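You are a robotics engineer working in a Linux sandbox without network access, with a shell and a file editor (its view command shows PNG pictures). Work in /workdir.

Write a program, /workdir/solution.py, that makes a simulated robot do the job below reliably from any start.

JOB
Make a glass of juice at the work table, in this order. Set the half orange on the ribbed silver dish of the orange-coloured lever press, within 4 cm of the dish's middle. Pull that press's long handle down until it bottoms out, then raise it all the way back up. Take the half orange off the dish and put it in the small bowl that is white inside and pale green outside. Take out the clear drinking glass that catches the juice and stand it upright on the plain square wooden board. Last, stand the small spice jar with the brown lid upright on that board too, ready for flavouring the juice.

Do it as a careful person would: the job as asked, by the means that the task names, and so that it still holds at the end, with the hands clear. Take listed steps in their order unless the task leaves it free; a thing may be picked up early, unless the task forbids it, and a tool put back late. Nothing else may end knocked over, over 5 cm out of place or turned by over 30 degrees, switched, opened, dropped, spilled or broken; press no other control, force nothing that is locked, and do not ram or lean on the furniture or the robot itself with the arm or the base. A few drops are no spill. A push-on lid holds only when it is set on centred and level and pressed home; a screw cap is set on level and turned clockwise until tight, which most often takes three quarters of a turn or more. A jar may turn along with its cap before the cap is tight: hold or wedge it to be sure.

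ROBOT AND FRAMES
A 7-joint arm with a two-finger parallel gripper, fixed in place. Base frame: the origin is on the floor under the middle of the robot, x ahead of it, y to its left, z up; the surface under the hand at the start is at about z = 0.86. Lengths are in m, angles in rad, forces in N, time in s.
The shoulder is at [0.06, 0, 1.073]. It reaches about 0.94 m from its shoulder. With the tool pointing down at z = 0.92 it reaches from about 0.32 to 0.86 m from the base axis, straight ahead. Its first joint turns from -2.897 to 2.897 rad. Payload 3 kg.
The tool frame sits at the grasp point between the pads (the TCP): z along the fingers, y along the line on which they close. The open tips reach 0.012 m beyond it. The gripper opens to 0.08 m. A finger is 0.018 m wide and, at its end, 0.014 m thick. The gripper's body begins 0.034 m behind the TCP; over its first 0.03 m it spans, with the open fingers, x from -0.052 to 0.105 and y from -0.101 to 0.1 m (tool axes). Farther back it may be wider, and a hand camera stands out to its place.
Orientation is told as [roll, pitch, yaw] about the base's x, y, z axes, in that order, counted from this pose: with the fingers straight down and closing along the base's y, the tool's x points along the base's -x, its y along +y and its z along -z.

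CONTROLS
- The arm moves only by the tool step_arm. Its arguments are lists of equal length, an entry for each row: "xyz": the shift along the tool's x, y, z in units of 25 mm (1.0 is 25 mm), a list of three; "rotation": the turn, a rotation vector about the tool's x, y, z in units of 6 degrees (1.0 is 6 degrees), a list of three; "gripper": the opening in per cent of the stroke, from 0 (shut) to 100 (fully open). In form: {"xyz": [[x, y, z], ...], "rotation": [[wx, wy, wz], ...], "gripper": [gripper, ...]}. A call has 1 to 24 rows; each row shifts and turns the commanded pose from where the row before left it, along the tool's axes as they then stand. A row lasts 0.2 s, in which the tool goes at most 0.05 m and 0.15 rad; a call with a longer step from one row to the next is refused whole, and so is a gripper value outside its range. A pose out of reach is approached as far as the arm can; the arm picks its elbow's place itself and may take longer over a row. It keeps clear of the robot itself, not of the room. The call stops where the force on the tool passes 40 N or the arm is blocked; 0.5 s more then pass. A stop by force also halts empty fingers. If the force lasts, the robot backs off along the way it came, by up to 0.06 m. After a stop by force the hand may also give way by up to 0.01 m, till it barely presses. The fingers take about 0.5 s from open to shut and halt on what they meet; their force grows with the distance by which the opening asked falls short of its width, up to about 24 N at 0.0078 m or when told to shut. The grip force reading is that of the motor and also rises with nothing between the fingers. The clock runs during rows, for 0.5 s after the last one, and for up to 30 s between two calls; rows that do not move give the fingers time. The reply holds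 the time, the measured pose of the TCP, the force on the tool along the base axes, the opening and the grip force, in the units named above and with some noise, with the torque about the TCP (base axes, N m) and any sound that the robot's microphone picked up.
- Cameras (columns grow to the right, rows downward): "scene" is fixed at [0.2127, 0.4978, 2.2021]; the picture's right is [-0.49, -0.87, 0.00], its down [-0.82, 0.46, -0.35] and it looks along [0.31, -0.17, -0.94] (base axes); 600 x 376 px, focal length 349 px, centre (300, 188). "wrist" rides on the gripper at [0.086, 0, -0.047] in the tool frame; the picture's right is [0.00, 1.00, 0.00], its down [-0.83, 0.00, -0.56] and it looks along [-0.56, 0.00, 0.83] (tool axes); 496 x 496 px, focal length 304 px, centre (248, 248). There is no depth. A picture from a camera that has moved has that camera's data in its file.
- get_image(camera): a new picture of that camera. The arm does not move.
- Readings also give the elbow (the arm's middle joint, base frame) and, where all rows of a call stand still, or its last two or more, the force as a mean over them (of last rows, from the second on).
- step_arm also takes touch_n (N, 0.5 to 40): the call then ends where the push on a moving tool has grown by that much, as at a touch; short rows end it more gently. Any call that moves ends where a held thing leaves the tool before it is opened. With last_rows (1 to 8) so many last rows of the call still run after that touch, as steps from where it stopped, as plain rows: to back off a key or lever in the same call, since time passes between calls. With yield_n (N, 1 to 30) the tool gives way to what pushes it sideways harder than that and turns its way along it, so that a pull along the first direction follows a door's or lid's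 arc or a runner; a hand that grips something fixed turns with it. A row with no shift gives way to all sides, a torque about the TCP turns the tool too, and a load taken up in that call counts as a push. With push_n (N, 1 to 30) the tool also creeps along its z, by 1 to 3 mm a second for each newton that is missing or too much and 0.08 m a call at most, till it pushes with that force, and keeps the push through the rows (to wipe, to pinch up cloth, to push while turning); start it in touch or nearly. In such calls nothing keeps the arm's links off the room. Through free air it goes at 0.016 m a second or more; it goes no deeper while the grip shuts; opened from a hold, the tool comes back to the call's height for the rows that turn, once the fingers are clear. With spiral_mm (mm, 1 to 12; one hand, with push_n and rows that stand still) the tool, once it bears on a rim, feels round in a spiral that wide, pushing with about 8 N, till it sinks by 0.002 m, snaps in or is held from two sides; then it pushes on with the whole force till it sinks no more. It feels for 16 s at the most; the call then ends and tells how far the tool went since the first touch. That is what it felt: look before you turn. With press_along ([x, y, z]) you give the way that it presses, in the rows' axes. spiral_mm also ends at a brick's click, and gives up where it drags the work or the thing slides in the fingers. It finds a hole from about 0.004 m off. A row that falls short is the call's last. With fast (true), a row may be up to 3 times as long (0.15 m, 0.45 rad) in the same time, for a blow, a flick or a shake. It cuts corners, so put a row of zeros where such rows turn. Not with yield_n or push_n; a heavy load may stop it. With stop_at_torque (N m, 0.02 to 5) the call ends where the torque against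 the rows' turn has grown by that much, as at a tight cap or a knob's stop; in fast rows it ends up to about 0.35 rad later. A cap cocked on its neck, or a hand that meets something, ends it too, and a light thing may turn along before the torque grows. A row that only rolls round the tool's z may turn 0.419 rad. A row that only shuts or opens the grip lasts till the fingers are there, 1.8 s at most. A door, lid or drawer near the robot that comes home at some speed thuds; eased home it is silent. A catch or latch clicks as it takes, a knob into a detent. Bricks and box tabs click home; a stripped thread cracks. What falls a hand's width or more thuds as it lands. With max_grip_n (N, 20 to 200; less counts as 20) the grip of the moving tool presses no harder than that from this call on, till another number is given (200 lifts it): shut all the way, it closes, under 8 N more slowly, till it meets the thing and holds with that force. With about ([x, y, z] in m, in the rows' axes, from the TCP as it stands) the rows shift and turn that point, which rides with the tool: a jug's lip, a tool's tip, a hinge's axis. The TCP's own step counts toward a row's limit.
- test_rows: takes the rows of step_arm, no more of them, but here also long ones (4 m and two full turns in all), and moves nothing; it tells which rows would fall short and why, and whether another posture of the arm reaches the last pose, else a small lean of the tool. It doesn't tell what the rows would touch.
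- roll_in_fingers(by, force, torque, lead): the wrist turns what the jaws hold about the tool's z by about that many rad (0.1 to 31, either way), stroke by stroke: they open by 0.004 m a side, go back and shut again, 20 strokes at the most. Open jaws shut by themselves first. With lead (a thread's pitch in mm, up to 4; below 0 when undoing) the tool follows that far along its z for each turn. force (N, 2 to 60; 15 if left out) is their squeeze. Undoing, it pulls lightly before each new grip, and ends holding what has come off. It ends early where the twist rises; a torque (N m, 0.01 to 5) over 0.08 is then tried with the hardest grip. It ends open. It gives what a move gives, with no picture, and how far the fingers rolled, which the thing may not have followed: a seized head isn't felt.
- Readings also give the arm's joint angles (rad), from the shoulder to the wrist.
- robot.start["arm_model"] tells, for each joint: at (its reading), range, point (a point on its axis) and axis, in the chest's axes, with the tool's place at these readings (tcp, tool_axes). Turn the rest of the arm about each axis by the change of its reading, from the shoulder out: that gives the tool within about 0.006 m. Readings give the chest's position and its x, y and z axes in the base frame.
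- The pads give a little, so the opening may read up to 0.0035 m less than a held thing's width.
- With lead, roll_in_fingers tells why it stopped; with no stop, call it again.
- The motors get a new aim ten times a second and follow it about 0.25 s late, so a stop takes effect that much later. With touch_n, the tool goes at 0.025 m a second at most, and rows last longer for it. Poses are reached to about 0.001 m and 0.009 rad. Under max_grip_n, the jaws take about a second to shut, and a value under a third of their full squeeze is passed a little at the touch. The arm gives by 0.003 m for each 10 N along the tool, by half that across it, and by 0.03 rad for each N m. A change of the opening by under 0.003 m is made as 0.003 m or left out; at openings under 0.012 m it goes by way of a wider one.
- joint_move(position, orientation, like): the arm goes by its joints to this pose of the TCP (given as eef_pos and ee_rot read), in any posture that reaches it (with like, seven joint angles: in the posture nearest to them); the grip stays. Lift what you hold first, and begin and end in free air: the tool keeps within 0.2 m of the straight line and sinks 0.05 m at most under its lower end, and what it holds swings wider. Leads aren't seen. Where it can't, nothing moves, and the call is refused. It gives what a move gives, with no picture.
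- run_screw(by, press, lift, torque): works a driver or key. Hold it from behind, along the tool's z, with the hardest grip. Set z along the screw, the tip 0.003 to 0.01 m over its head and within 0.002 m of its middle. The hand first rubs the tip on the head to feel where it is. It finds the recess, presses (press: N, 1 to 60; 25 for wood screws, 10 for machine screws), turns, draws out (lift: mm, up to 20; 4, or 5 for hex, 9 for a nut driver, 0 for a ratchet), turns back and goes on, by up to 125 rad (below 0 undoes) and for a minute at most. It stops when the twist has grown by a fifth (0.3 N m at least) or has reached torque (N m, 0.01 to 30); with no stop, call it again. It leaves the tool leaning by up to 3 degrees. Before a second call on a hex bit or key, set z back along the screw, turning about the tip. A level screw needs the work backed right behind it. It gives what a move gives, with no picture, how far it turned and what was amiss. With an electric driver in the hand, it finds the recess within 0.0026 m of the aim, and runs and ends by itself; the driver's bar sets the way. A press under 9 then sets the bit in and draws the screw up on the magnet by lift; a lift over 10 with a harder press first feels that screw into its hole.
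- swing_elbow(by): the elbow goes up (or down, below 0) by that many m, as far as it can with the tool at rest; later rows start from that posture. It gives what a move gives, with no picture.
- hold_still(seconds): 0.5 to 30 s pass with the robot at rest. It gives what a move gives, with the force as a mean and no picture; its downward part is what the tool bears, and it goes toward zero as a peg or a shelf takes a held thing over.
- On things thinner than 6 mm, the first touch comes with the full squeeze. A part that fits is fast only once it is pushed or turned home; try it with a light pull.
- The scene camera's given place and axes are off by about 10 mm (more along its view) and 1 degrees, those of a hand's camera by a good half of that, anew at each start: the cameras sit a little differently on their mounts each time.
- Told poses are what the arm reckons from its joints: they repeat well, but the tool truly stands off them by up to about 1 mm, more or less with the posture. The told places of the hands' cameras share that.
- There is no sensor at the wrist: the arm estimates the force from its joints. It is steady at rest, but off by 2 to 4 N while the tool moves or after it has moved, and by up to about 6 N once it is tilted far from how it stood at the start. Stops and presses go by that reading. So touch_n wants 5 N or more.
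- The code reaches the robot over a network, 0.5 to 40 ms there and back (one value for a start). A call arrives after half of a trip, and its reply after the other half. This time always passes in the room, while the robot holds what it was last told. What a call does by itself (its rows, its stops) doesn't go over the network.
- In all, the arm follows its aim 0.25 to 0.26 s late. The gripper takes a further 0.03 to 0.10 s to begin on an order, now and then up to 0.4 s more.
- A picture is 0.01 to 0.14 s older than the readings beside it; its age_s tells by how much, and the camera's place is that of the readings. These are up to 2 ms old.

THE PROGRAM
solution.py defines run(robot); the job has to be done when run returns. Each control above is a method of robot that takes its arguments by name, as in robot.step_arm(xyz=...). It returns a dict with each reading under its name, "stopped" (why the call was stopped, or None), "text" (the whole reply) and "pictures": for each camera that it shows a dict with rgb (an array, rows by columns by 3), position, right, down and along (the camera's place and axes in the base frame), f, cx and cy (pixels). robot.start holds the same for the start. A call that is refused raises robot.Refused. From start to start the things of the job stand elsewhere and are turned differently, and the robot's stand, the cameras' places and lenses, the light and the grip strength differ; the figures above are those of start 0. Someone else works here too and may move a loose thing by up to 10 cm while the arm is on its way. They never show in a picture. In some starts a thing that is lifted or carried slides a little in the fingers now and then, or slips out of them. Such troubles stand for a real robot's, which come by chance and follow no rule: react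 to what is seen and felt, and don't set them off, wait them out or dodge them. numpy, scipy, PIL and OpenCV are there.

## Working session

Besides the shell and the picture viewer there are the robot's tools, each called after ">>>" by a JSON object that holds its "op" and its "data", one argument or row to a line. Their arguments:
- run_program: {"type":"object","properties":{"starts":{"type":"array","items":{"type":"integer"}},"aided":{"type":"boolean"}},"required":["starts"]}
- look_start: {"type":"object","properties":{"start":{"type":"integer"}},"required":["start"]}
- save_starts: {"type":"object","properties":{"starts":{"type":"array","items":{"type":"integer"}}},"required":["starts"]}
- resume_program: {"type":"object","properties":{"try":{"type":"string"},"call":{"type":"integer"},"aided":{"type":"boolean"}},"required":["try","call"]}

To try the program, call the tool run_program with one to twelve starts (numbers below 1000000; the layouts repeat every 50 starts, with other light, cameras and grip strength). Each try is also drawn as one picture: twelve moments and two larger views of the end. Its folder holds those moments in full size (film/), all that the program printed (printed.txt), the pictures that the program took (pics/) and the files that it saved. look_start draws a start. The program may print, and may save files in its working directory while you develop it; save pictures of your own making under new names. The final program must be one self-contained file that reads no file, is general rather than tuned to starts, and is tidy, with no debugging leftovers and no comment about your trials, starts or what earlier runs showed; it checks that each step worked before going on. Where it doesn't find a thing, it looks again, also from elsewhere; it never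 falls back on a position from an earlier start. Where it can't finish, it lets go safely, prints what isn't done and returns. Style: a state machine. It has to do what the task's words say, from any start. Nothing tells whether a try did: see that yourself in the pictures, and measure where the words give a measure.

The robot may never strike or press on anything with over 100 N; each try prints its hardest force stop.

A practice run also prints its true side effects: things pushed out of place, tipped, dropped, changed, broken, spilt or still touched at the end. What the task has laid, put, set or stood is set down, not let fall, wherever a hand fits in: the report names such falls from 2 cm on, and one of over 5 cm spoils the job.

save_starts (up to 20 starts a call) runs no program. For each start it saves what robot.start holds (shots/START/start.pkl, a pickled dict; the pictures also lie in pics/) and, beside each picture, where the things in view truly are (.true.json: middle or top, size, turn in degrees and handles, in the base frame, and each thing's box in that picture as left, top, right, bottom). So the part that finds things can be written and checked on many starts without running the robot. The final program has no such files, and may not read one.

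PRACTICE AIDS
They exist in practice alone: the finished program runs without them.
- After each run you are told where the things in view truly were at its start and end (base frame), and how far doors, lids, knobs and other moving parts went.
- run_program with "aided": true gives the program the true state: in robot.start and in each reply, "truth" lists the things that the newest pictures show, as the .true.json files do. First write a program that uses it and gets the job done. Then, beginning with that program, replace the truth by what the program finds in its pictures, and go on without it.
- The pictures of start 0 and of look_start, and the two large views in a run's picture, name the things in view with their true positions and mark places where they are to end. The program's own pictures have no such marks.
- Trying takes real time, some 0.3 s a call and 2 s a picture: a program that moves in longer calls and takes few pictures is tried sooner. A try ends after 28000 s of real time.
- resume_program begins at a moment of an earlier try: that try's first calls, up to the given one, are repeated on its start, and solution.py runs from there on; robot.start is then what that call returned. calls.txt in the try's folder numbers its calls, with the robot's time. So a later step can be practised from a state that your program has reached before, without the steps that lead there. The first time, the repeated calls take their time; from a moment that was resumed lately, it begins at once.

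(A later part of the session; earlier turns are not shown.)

>>> {"op": "run_program", "data": {
  "starts": [13,22,27,29,33,35,37,38],
  "aided": true
}}

```text
start 13: the program ran to its end; ended at 319 s after 162 calls; force stops 0; side effects: none; picture: runs/032_start13/film.png
truly, at the start (base frame, m): orange half middle [0.359, 0.099, 0.878], turned -36.0 degrees; citrus press dish top [0.605, 0.28, 1.029], turned -90.0 degrees; citrus press lever middle [0.726, 0.28, 1.212], turned to -0.0 degrees (shut 0.0, open 106.0); muesli bowl middle [0.795, 0.055, 0.89], turned -38.0 degrees; juice glass middle [0.605, 0.28, 0.924], turned 90.0 degrees; fruit board top [0.358, 0.708, 0.871], turned 142.0 degrees; spice jar middle [0.553, -0.074, 0.903], turned 4.0 degrees
truly, at the end (base frame, m): orange half middle [0.798, 0.054, 0.9], turned 112.0 degrees; citrus press dish top [0.607, 0.283, 1.029], turned -92.0 degrees; citrus press lever middle [0.728, 0.28, 1.212], turned to -0.0 degrees (shut 0.0, open 106.0); muesli bowl middle [0.796, 0.055, 0.89], turned -38.0 degrees; juice glass middle [0.374, 0.752, 0.92], turned 148.0 degrees; fruit board top [0.358, 0.708, 0.871], turned 142.0 degrees; spice jar middle [0.378, 0.665, 0.915], turned 77.0 degrees; lid middle [0.378, 0.665, 0.954], turned 77.0 degrees; fruit board middle [0.358, 0.708, 0.866], turned 142.0 degrees; walnut middle [0.578, 0.496, 0.881], turned 90.0 degrees; walnut middle [0.583, 0.545, 0.88], turned 91.0 degrees
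truly, parts that move: citrus press lever turns from 0 (shut) to 106 (open) degrees: -0 at the start, -0 to 96.5 on the way, -0 at the end; oat flaker crank turns from 0 (shut) to 360 (open) degrees: 0 at the start, 0 to 0 on the way, 0 at the end; churn crank turns from 0 (shut) to 360 (open) degrees: -0 at the start, -0 to -0 on the way, -0 at the end; nutcracker lever turns from 0 (shut) to 106 (open) degrees: -0 at the start, -0 to -0 on the way, -0 at the end; churn paddle turns from 0 (shut) to 360 (open) degrees: -0 at the start, -0 to -0 on the way, -0 at the end
   15 take_orange see orange 0.0 92
take_orange: the orange is not where it was
   18 search find orange 1.74 1 
   31 stand_glass watch board 0.74 9

start 22: the program ran to its end; ended at 371 s after 195 calls; force stops 0; side effects: none; picture: runs/032_start22/film.png
truly, at the start (base frame, m): orange half middle [0.321, 0.249, 0.878], turned -164.0 degrees; citrus press dish top [0.605, 0.28, 1.029], turned -90.0 degrees; citrus press lever middle [0.726, 0.28, 1.212], turned to -0.0 degrees (shut 0.0, open 106.0); muesli bowl middle [0.612, -0.092, 0.89], turned 178.0 degrees; juice glass middle [0.605, 0.28, 0.924], turned 90.0 degrees; fruit board top [0.374, 0.585, 0.871], turned -169.0 degrees; spice jar middle [0.563, 0.063, 0.903], turned -8.0 degrees
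truly, at the end (base frame, m): orange half middle [0.612, -0.092, 0.899], turned -36.0 degrees; citrus press dish top [0.606, 0.281, 1.029], turned -91.0 degrees; citrus press lever middle [0.727, 0.28, 1.212], turned to -0.0 degrees (shut 0.0, open 106.0); muesli bowl middle [0.612, -0.092, 0.89], turned 178.0 degrees; juice glass middle [0.414, 0.562, 0.92], turned 145.0 degrees; fruit board top [0.374, 0.585, 0.871], turned -169.0 degrees; spice jar middle [0.325, 0.558, 0.915], turned 79.0 degrees; lid middle [0.325, 0.558, 0.954], turned 79.0 degrees; fruit board middle [0.374, 0.585, 0.866], turned -169.0 degrees; walnut middle [0.583, 0.545, 0.88], turned 91.0 degrees; walnut middle [0.578, 0.584, 0.88], turned 90.0 degrees; walnut middle [0.578, 0.496, 0.881], turned 90.0 degrees; walnut middle [0.623, 0.54, 0.881], turned 90.0 degrees; nut tray middle [0.6, 0.54, 0.87], turned 90.0 degrees; walnut middle [0.614, 0.494, 0.877], turned 98.0 degrees; walnut middle [0.631, 0.578, 0.878], turned 80.0 degrees
truly, parts that move: citrus press lever turns from 0 (shut) to 106 (open) degrees: -0 at the start, -0 to 97 on the way, -0 at the end; oat flaker crank turns from 0 (shut) to 360 (open) degrees: 0 at the start, 0 to 0 on the way, 0 at the end; churn crank turns from 0 (shut) to 360 (open) degrees: -0 at the start, -0 to -0 on the way, -0 at the end; nutcracker lever turns from 0 (shut) to 106 (open) degrees: -0 at the start, -0 to -0 on the way, -0 at the end; churn paddle turns from 0 (shut) to 360 (open) degrees: -0 at the start, -0 to -0 on the way, -0 at the end
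  stop take_orange 70.6 [0.321 0.249 0.924] [-0.4 -0.1 -1.3] 0.06 stopped in row 4: the held thing left the tool; th
take_orange: the orange has left the fingers
   19 search find orange 1.73 2 
   20 take_orange see orange 0.0 91
   21 take_orange watch orange 0.0 96
take_orange: the orange is not where it was
   24 search find orange 1.67 1 
   37 stand_glass watch board 0.61 19
stand_glass: the board is not where it was
   40 search find board 1.83 3 
   41 stand_glass watch board 0.7 5
  plan take_jar turn -60 pitch 72 14.832 14.246 -0.004 0.037 0.000

start 27: the program ran to its end; ended at 330 s after 184 calls; force stops 0; side effects: none; picture: runs/032_start27/film.png
truly, at the start (base frame, m): orange half middle [0.429, 0.12, 0.878], turned 161.0 degrees; citrus press dish top [0.655, 0.28, 1.029], turned -90.0 degrees; citrus press lever middle [0.776, 0.28, 1.212], turned to -0.0 degrees (shut 0.0, open 106.0); muesli bowl middle [0.74, 0.089, 0.89], turned -95.0 degrees; juice glass middle [0.655, 0.28, 0.924], turned 90.0 degrees; fruit board top [0.44, 0.644, 0.871], turned -104.0 degrees; spice jar middle [0.419, -0.013, 0.903], turned 111.0 degrees
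truly, at the end (base frame, m): orange half middle [0.74, 0.089, 0.9], turned -94.0 degrees; citrus press dish top [0.655, 0.282, 1.029], turned -90.0 degrees; citrus press lever middle [0.777, 0.282, 1.212], turned to -0.0 degrees (shut 0.0, open 106.0); muesli bowl middle [0.74, 0.089, 0.89], turned -95.0 degrees; juice glass middle [0.484, 0.62, 0.92], turned 159.0 degrees; fruit board top [0.44, 0.644, 0.871], turned -104.0 degrees; spice jar middle [0.392, 0.639, 0.915], turned 168.0 degrees; lid middle [0.392, 0.639, 0.954], turned 168.0 degrees; fruit board middle [0.44, 0.644, 0.866], turned -104.0 degrees; walnut middle [0.628, 0.584, 0.88], turned 90.0 degrees; walnut middle [0.633, 0.545, 0.88], turned 91.0 degrees; walnut middle [0.628, 0.496, 0.881], turned 90.0 degrees; nut tray middle [0.65, 0.54, 0.87], turned 90.0 degrees; walnut middle [0.673, 0.54, 0.881], turned 90.0 degrees; walnut middle [0.664, 0.494, 0.877], turned 98.0 degrees
truly, parts that move: citrus press lever turns from 0 (shut) to 106 (open) degrees: -0 at the start, -0 to 96.4 on the way, -0 at the end; oat flaker crank turns from 0 (shut) to 360 (open) degrees: 0 at the start, 0 to 0 on the way, 0 at the end; churn crank turns from 0 (shut) to 360 (open) degrees: -0 at the start, -0 to -0 on the way, -0 at the end; nutcracker lever turns from 0 (shut) to 106 (open) degrees: -0 at the start, -0 to -0 on the way, -0 at the end; churn paddle turns from 0 (shut) to 360 (open) degrees: -0 at the start, -0 to -0 on the way, -0 at the end
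  stop take_jar 234.5 [ 0.419 -0.012  1.005] [ 0.2  1.6 -0.8] 0.0 stopped in row 7: the held thing left the tool; th
take_jar: the jar has left the fingers
   33 search find jar 0.0 -1 
   36 search find jar 0.0 -1 
   39 search find jar 1.32 41 fallen
   40 take_jar see jar 1.25 40
   42 stand_jar watch board 0.0 8
stand_jar: the board is not where it was
   45 search find board 1.79 4 
   46 stand_jar watch board 0.7 6

start 29: the program ran to its end; ended at 292 s after 158 calls; force stops 0; side effects: none; picture: runs/032_start29/film.png
truly, at the start (base frame, m): orange half middle [0.357, 0.234, 0.878], turned -27.0 degrees; citrus press dish top [0.655, 0.23, 1.029], turned -90.0 degrees; citrus press lever middle [0.776, 0.23, 1.212], turned to -0.0 degrees (shut 0.0, open 106.0); muesli bowl middle [0.835, 0.063, 0.89], turned 7.0 degrees; juice glass middle [0.655, 0.23, 0.924], turned 90.0 degrees; fruit board top [0.459, 0.693, 0.871], turned 2.0 degrees; spice jar middle [0.578, -0.148, 0.903], turned 21.0 degrees
truly, at the end (base frame, m): orange half middle [0.835, 0.064, 0.9], turned -165.0 degrees; citrus press dish top [0.655, 0.23, 1.029], turned -90.0 degrees; citrus press lever middle [0.776, 0.23, 1.212], turned to -0.0 degrees (shut 0.0, open 106.0); muesli bowl middle [0.835, 0.064, 0.89], turned 7.0 degrees; juice glass middle [0.478, 0.733, 0.92], turned 170.0 degrees; fruit board top [0.459, 0.693, 0.871], turned 2.0 degrees; spice jar middle [0.442, 0.651, 0.915], turned 98.0 degrees; lid middle [0.442, 0.651, 0.954], turned 98.0 degrees; walnut middle [0.628, 0.446, 0.881], turned 90.0 degrees; walnut middle [0.633, 0.495, 0.88], turned 91.0 degrees; walnut middle [0.628, 0.534, 0.88], turned 90.0 degrees;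 fruit board middle [0.459, 0.693, 0.866], turned 2.0 degrees; nut tray middle [0.65, 0.49, 0.87], turned 90.0 degrees; walnut middle [0.664, 0.444, 0.877], turned 98.0 degrees; walnut middle [0.673, 0.49, 0.881], turned 90.0 degrees; walnut middle [0.681, 0.529, 0.878], turned 80.0 degrees
truly, parts that move: citrus press lever turns from 0 (shut) to 106 (open) degrees: -0 at the start, -0 to 96.5 on the way, -0 at the end; oat flaker crank turns from 0 (shut) to 360 (open) degrees: 0 at the start, 0 to 0 on the way, 0 at the end; churn crank turns from 0 (shut) to 360 (open) degrees: -0 at the start, -0 to -0 on the way, -0 at the end; nutcracker lever turns from 0 (shut) to 106 (open) degrees: -0 at the start, -0 to -0 on the way, -0 at the end; churn paddle turns from 0 (shut) to 360 (open) degrees: -0 at the start, -0 to -0 on the way, -0 at the end
   23 fill_bowl watch bowl 0.55 1
fill_bowl: the bowl is not where it was
   26 search find bowl 1.84 3

start 33: the program ran to its end; ended at 279 s after 150 calls; force stops 0; side effects: none; picture: runs/032_start33/film.png
truly, at the start (base frame, m): orange half middle [0.289, 0.221, 0.878], turned -134.0 degrees; citrus press dish top [0.605, 0.28, 1.029], turned -90.0 degrees; citrus press lever middle [0.726, 0.28, 1.212], turned to -0.0 degrees (shut 0.0, open 106.0); muesli bowl middle [0.709, -0.007, 0.89], turned 35.0 degrees; juice glass middle [0.605, 0.28, 0.924], turned 90.0 degrees; fruit board top [0.373, 0.57, 0.871], turned 52.0 degrees; spice jar middle [0.585, -0.061, 0.903], turned 108.0 degrees
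truly, at the end (base frame, m): citrus press lever middle [0.727, 0.28, 1.212], turned to -0.0 degrees (shut 0.0, open 106.0); muesli bowl middle [0.709, -0.007, 0.89], turned 35.0 degrees; juice glass middle [0.393, 0.613, 0.92], turned 152.0 degrees; fruit board top [0.373, 0.57, 0.871], turned 52.0 degrees; spice jar middle [0.328, 0.545, 0.915], turned 164.0 degrees; lid middle [0.328, 0.545, 0.954], turned 164.0 degrees; fruit board middle [0.373, 0.57, 0.866], turned 52.0 degrees; walnut middle [0.584, 0.544, 0.88], turned 91.0 degrees; walnut middle [0.578, 0.584, 0.88], turned 90.0 degrees; walnut middle [0.578, 0.496, 0.881], turned 90.0 degrees; walnut middle [0.623, 0.54, 0.881], turned 90.0 degrees; walnut middle [0.614, 0.494, 0.877], turned 98.0 degrees; nut tray middle [0.6, 0.54, 0.87], turned 90.0 degrees; walnut middle [0.631, 0.578, 0.878], turned 80.0 degrees; citrus press middle [0.55, 0.28, 0.976], turned -90.0 degrees; waffle plate middle [0.615, 0.73, 0.869], turned 90.0 degrees
truly, parts that move: citrus press lever turns from 0 (shut) to 106 (open) degrees: -0 at the start, -0 to 96.4 on the way, -0 at the end; oat flaker crank turns from 0 (shut) to 360 (open) degrees: 0 at the start, 0 to 0 on the way, 0 at the end; churn crank turns from 0 (shut) to 360 (open) degrees: -0 at the start, -0 to -0 on the way, -0 at the end; nutcracker lever turns from 0 (shut) to 106 (open) degrees: -0 at the start, -0 to -0 on the way, -0 at the end; churn paddle turns from 0 (shut) to 360 (open) degrees: -0 at the start, -0 to -0 on the way, -0 at the end
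   27 stand_glass watch board 0.15 34
stand_glass: the board is not where it was
   30 search find board 2.0 3 
   31 stand_glass watch board 0.55 6

start 35: the program ran to its end; ended at 275 s after 143 calls; force stops 0; side effects: none; picture: runs/032_start35/film.png
truly, at the start (base frame, m): orange half middle [0.306, 0.248, 0.878], turned -119.0 degrees; citrus press dish top [0.605, 0.28, 1.029], turned -90.0 degrees; citrus press lever middle [0.726, 0.28, 1.212], turned to -0.0 degrees (shut 0.0, open 106.0); muesli bowl middle [0.638, -0.064, 0.89], turned 165.0 degrees; juice glass middle [0.605, 0.28, 0.924], turned 90.0 degrees; fruit board top [0.422, 0.466, 0.871], turned 86.0 degrees; spice jar middle [0.408, -0.165, 0.903], turned -97.0 degrees
truly, at the end (base frame, m): orange half middle [0.637, -0.065, 0.9], turned 59.0 degrees; citrus press dish top [0.605, 0.28, 1.029], turned -90.0 degrees; citrus press lever middle [0.726, 0.28, 1.212], turned to -0.0 degrees (shut 0.0, open 106.0); muesli bowl middle [0.638, -0.065, 0.89], turned 165.0 degrees; juice glass middle [0.444, 0.506, 0.92], turned 113.0 degrees; fruit board top [0.422, 0.466, 0.871], turned 86.0 degrees; spice jar middle [0.392, 0.427, 0.915], turned 160.0 degrees; lid middle [0.392, 0.427, 0.954], turned 160.0 degrees; citrus press middle [0.55, 0.28, 0.976], turned -90.0 degrees; fruit board middle [0.422, 0.466, 0.866], turned 86.0 degrees; walnut middle [0.578, 0.496, 0.881], turned 90.0 degrees; walnut middle [0.614, 0.494, 0.877], turned 98.0 degrees; walnut middle [0.584, 0.544, 0.88], turned 91.0 degrees; walnut middle [0.623, 0.54, 0.881], turned 90.0 degrees; walnut middle [0.578, 0.584, 0.88], turned 90.0 degrees; nut tray middle [0.6, 0.54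, 0.87], turned 90.0 degrees
truly, parts that move: citrus press lever turns from 0 (shut) to 106 (open) degrees: -0 at the start, -0 to 96.4 on the way, -0 at the end; oat flaker crank turns from 0 (shut) to 360 (open) degrees: 0 at the start, 0 to 0 on the way, 0 at the end; churn crank turns from 0 (shut) to 360 (open) degrees: -0 at the start, -0 to -0 on the way, -0 at the end; nutcracker lever turns from 0 (shut) to 106 (open) degrees: -0 at the start, -0 to -0 on the way, -0 at the end; churn paddle turns from 0 (shut) to 360 (open) degrees: -0 at the start, -0 to -0 on the way, -0 at the end
   27 stand_glass watch board 0.84 6

start 37: the program ran to its end; ended at 293 s after 167 calls; force stops 0; side effects: none; picture: runs/032_start37/film.png
truly, at the start (base frame, m): orange half middle [0.302, 0.357, 0.878], turned -72.0 degrees; citrus press dish top [0.605, 0.33, 1.029], turned -90.0 degrees; citrus press lever middle [0.726, 0.33, 1.212], turned to -0.0 degrees (shut 0.0, open 106.0); muesli bowl middle [0.687, 0.06, 0.89], turned -80.0 degrees; juice glass middle [0.605, 0.33, 0.924], turned 90.0 degrees; fruit board top [0.393, 0.664, 0.871], turned 103.0 degrees; spice jar middle [0.452, 0.011, 0.903], turned -12.0 degrees
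truly, at the end (base frame, m): orange half middle [0.685, 0.061, 0.9], turned -77.0 degrees; citrus press dish top [0.605, 0.331, 1.029], turned -90.0 degrees; citrus press lever middle [0.727, 0.33, 1.212], turned to -0.0 degrees (shut 0.0, open 106.0); muesli bowl middle [0.687, 0.061, 0.89], turned -80.0 degrees; juice glass middle [0.411, 0.707, 0.92], turned 144.0 degrees; fruit board top [0.393, 0.664, 0.871], turned 103.0 degrees; spice jar middle [0.365, 0.623, 0.915], turned 79.0 degrees; lid middle [0.365, 0.623, 0.954], turned 79.0 degrees; fruit board middle [0.393, 0.664, 0.866], turned 103.0 degrees; walnut middle [0.583, 0.595, 0.88], turned 91.0 degrees; walnut middle [0.578, 0.634, 0.88], turned 90.0 degrees; walnut middle [0.578, 0.546, 0.881], turned 90.0 degrees; nut tray middle [0.6, 0.59, 0.87], turned 90.0 degrees; walnut middle [0.623, 0.59, 0.881], turned 90.0 degrees; walnut middle [0.614, 0.544, 0.877], turned 98.0 degrees; walnut middle [0.631, 0.628, 0.878], turned 80.0 degrees
truly, parts that move: citrus press lever turns from 0 (shut) to 106 (open) degrees: -0 at the start, -0 to 96.4 on the way, -0 at the end; oat flaker crank turns from 0 (shut) to 360 (open) degrees: 0 at the start, 0 to 0 on the way, 0 at the end; churn crank turns from 0 (shut) to 360 (open) degrees: -0 at the start, -0 to -0 on the way, -0 at the end; nutcracker lever turns from 0 (shut) to 106 (open) degrees: -0 at the start, -0 to -0 on the way, -0 at the end; churn paddle turns from 0 (shut) to 360 (open) degrees: -0 at the start, -0 to -0 on the way, -0 at the end
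   27 stand_glass watch board 0.0 9
stand_glass: the board is not where it was
   30 search find board 2.02 3 
  stop take_jar 237.9 [0.452 0.01  0.986] [-1.4 -1.7  0.1] 0.0 stopped in row 5: the held thing left the tool; th
take_jar: the jar has left the fingers
   37 search find jar 1.67 0

start 38: the program ran to its end; ended at 284 s after 150 calls; force stops 0; side effects: none; picture: runs/032_start38/film.png
truly, at the start (base frame, m): orange half middle [0.304, 0.262, 0.878], turned 28.0 degrees; citrus press dish top [0.605, 0.28, 1.029], turned -90.0 degrees; citrus press lever middle [0.726, 0.28, 1.212], turned to -0.0 degrees (shut 0.0, open 106.0); muesli bowl middle [0.673, 0.125, 0.89], turned 45.0 degrees; juice glass middle [0.605, 0.28, 0.924], turned 90.0 degrees; fruit board top [0.365, 0.641, 0.871], turned -36.0 degrees; spice jar middle [0.339, -0.147, 0.903], turned 86.0 degrees
truly, at the end (base frame, m): orange half middle [0.674, 0.127, 0.9], turned 137.0 degrees; citrus press dish top [0.605, 0.281, 1.029], turned -91.0 degrees; citrus press lever middle [0.727, 0.28, 1.212], turned to -0.0 degrees (shut 0.0, open 106.0); muesli bowl middle [0.673, 0.125, 0.89], turned 45.0 degrees; juice glass middle [0.383, 0.683, 0.92], turned 156.0 degrees; fruit board top [0.365, 0.641, 0.871], turned -36.0 degrees; spice jar middle [0.338, 0.599, 0.915], turned 163.0 degrees; lid middle [0.338, 0.599, 0.954], turned 163.0 degrees; fruit board middle [0.365, 0.641, 0.866], turned -36.0 degrees; walnut middle [0.578, 0.584, 0.88], turned 90.0 degrees; walnut middle [0.584, 0.544, 0.88], turned 91.0 degrees; walnut middle [0.578, 0.496, 0.881], turned 90.0 degrees; walnut middle [0.623, 0.54, 0.881], turned 90.0 degrees; nut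 tray middle [0.6, 0.54, 0.87], turned 90.0 degrees; walnut middle [0.631, 0.578, 0.878], turned 80.0 degrees; walnut middle [0.614, 0.494, 0.877], turned 98.0 degrees
truly, parts that move: citrus press lever turns from 0 (shut) to 106 (open) degrees: -0 at the start, -0 to 96.4 on the way, -0 at the end; oat flaker crank turns from 0 (shut) to 360 (open) degrees: 0 at the start, 0 to 0 on the way, 0 at the end; churn crank turns from 0 (shut) to 360 (open) degrees: -0 at the start, -0 to -0 on the way, -0 at the end; nutcracker lever turns from 0 (shut) to 106 (open) degrees: -0 at the start, -0 to -0 on the way, -0 at the end; churn paddle turns from 0 (shut) to 360 (open) degrees: -0 at the start, -0 to -0 on the way, -0 at the end
   27 stand_glass watch board 0.0 13
stand_glass: the board is not where it was
   30 search find board 1.85 3 
   31 stand_glass watch board 0.44 13
```

```bash
cd /workdir; ls; ls src dev; wc -l src/*; cat dev/mk.sh; cat dev/hook.py
```

```text
dev
pics
runs
shots
solution.py
src
start0
dev:
C.pkl
T50.pkl
b.pkl
c1.py
cal.py
creep.py
e1.py
e2.py
e3.py
e4.py
e5.py
e6.py
e7.py
e8.py
ed.py
f1.py
f2.py
fault_full.py
fault_sample.py
gl.py
hook.py
k1.py
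k2.py
l1.py
l2.py
l3.py
l4.py
ld.py
lg.py
lib0.py
mk.sh
mont.py
p3b_v1.txt
p6_old.txt
pk.py
pl.sh
r1.py
r10.py
r11.py
r12.py
r13.py
r14.py
r15.py
r16.py
r17.py
r18.py
r19.py
r2.py
r20.py
r3.py
r4.py
r5.py
r6.py
r7.py
r8.py
r9.py
rect.py
rp.py
rv.py
s1.py
s10.py
s11.py
s2.py
s3.py
s4.py
s5.py
s6.py
s7.py
s8.py
s9.py
sim.py
st_028_start30.pkl
st_028_start41.pkl
st_028_start5.pkl
st_028_start7.pkl
st_029_start10.pkl
st_029_start11.pkl
st_029_start12.pkl
st_029_start13.pkl
st_029_start15.pkl
st_029_start16.pkl
st_029_start19.pkl
st_029_start21.pkl
st_029_start22.pkl
st_029_start23.pkl
st_029_start25.pkl
st_029_start8.pkl
st_030_start26.pkl
st_030_start27.pkl
st_030_start29.pkl
st_030_start32.pkl
st_030_start33.pkl
t1.py
t10.py
t11.py
t12.py
t13.py
t14.py
t15.py
t2.py
t3.py
t4.py
t5.py
t6.py
t7.py
t8.py
t9.py
truth.py
v1.py
v2.py

src:
p1_geometry.py
p2_arm.py
p3_views.py
p3b_shapes.py
p4_eyes.py
p5_plan.py
p6_hands.py
p7_job.py
  156 src/p1_geometry.py
  170 src/p2_arm.py
  166 src/p3_views.py
  186 src/p3b_shapes.py
  113 src/p4_eyes.py
  172 src/p5_plan.py
  162 src/p6_hands.py
  388 src/p7_job.py
 1513 total
#!/bin/bash
# mk.sh dev|final [extra development file]
cd /workdir
cat src/p[1-9]*.py > solution.py
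if [ "$1" = dev ]; then cat dev/hook.py >> solution.py; fi
if [ -n "$2" ]; then cat dev/$2 >> solution.py; fi
python -c "import solution"

# ---- development hooks
import pickle, traceback, sys, time as _time
NAMES={'press':'citrus press dish','orange':'orange half','bowl':'muesli bowl','jar':'spice jar','board':'fruit board','glass':'juice glass'}
REC=[]; TRUE={}; JOB=[]; LOG=[]; STATE=['']; NOTES=[]
def true_place(name):
    t=TRUE.get(NAMES[name])
    if t is None: return None
    if name=='press': return Place(at_height(t['top'],TABLE),(t['yaw']+90)*DEG)
    if name=='board': return Place(at_height(t['top'],BOARD_TOP),t['yaw']*DEG)
    return Place(at_height(t['centre'],t['foot_top_z'][0]))
def _truth(reply):
    for t in reply.get('truth') or []:
        if t['name']=='fruit board' and 'top' not in t: continue
        TRUE[t['name']]=dict(t)
_read=Arm.read
def read(self,reply):
    _read(self,reply); _truth(reply); self.t=reply['t']; self.reply=reply
    LOG.append((self.t,STATE[0],self.point,self.force,self.width,self.grip_force,self.stopped,self.joints,{k:(v.get('centre'),v.get('tilt'),v.get('now')) for k,v in TRUE.items()}))
    if self.stopped and 'changed by' not in self.stopped: print('  stop',STATE[0],self.t,self.point.round(3),self.force,self.width,self.stopped[:50])
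Arm.read=read
class _Robot:
    def __init__(s,r): s._r=r
    def __getattr__(s,n): return getattr(s._r,n)
    def get_image(s,**k):
        reply=s._r.get_image(**k); _truth(reply); j=JOB[0]; a=j.arm
        REC.append(dict(tag=STATE[0],pic=reply['pictures']['wrist'],p=a.point,R=a.axes,q=a.joints,w=a.width,load=a.load,truth=[dict(t) for t in TRUE.values()],t=a.t,held=j.held,places={k:(p.point.copy(),p.heading,p.fallen) for k,p in j.places.items()}))
        return reply
def _err(name,place):
    t=true_place(name)
    return round(gap(t.point,place.point)*1000) if t and place else -1
_recheck=Eyes.recheck
def recheck(self,name,views):
    p,b=_recheck(self,name,views); who=sys._getframe(1).f_code.co_name
    NOTES.append((len(REC)-1,STATE[0],who,name,round(float(b),2),_err(name,p)))
    if who=='see' and (b<1.1 or _err(name,p)>8) or b<0.85: print('  ',*NOTES[-1])
    return p,b
Eyes.recheck=recheck
_lever=Eyes.lever_angle
def lever(self,view):
    a=_lever(self,view); NOTES.append((len(REC)-1,STATE[0],'lever','',round(a/DEG),0))
    if a>0: print('  ',*NOTES[-1])
    return a
Eyes.lever_angle=lever
_find=Eyes.find
def find(self,name,views,near=None):
    p=_find(self,name,views,near); b=self.judge(name,views,p)[1] if p else 0
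    NOTES.append((len(REC)-1,STATE[0],'find',name,round(float(b),2),_err(name,p)))
    if b<1.15 or _err(name,p)>8 or STATE[0]=='search': print('  ',*NOTES[-1],'fallen' if p and p.fallen else '')
    return p
Eyes.find=find
_choose=Planner.choose
def choose(self,approaches,*a):
    t0=_time.process_time(); r=_choose(self,approaches,*a); p=r[0][0]; NOTES.append((len(REC)-1,STATE[0],'plan','',round(_time.process_time()-t0,1),round(self.last[0])))
    if self.last[0]>8: print('  plan',STATE[0],'turn',round((unwound(p)-bearing(p.point))/DEG),'pitch',round(p.pitch/DEG),' '.join('%.3f'%x for x in self.last))
    return r
Planner.choose=choose
def _state(n):
    f=getattr(Job,n)
    def g(self):
        STATE[0]=n; return f(self)
    g.__name__=n; setattr(Job,n,g)
for n in 'survey search recover give_up take_orange load_press squeeze fill_bowl take_glass stand_glass take_jar stand_jar final_check'.split(): _state(n)
def run(robot):
    job=Job(_Robot(robot)); JOB.append(job)
    try: job.run()
    finally: pickle.dump(REC,open('rec.pkl','wb')); pickle.dump((LOG,NOTES,job.eyes.error,job.eyes.offset,job.eyes.table_tone,job.room.points),open('log.pkl','wb'))
```

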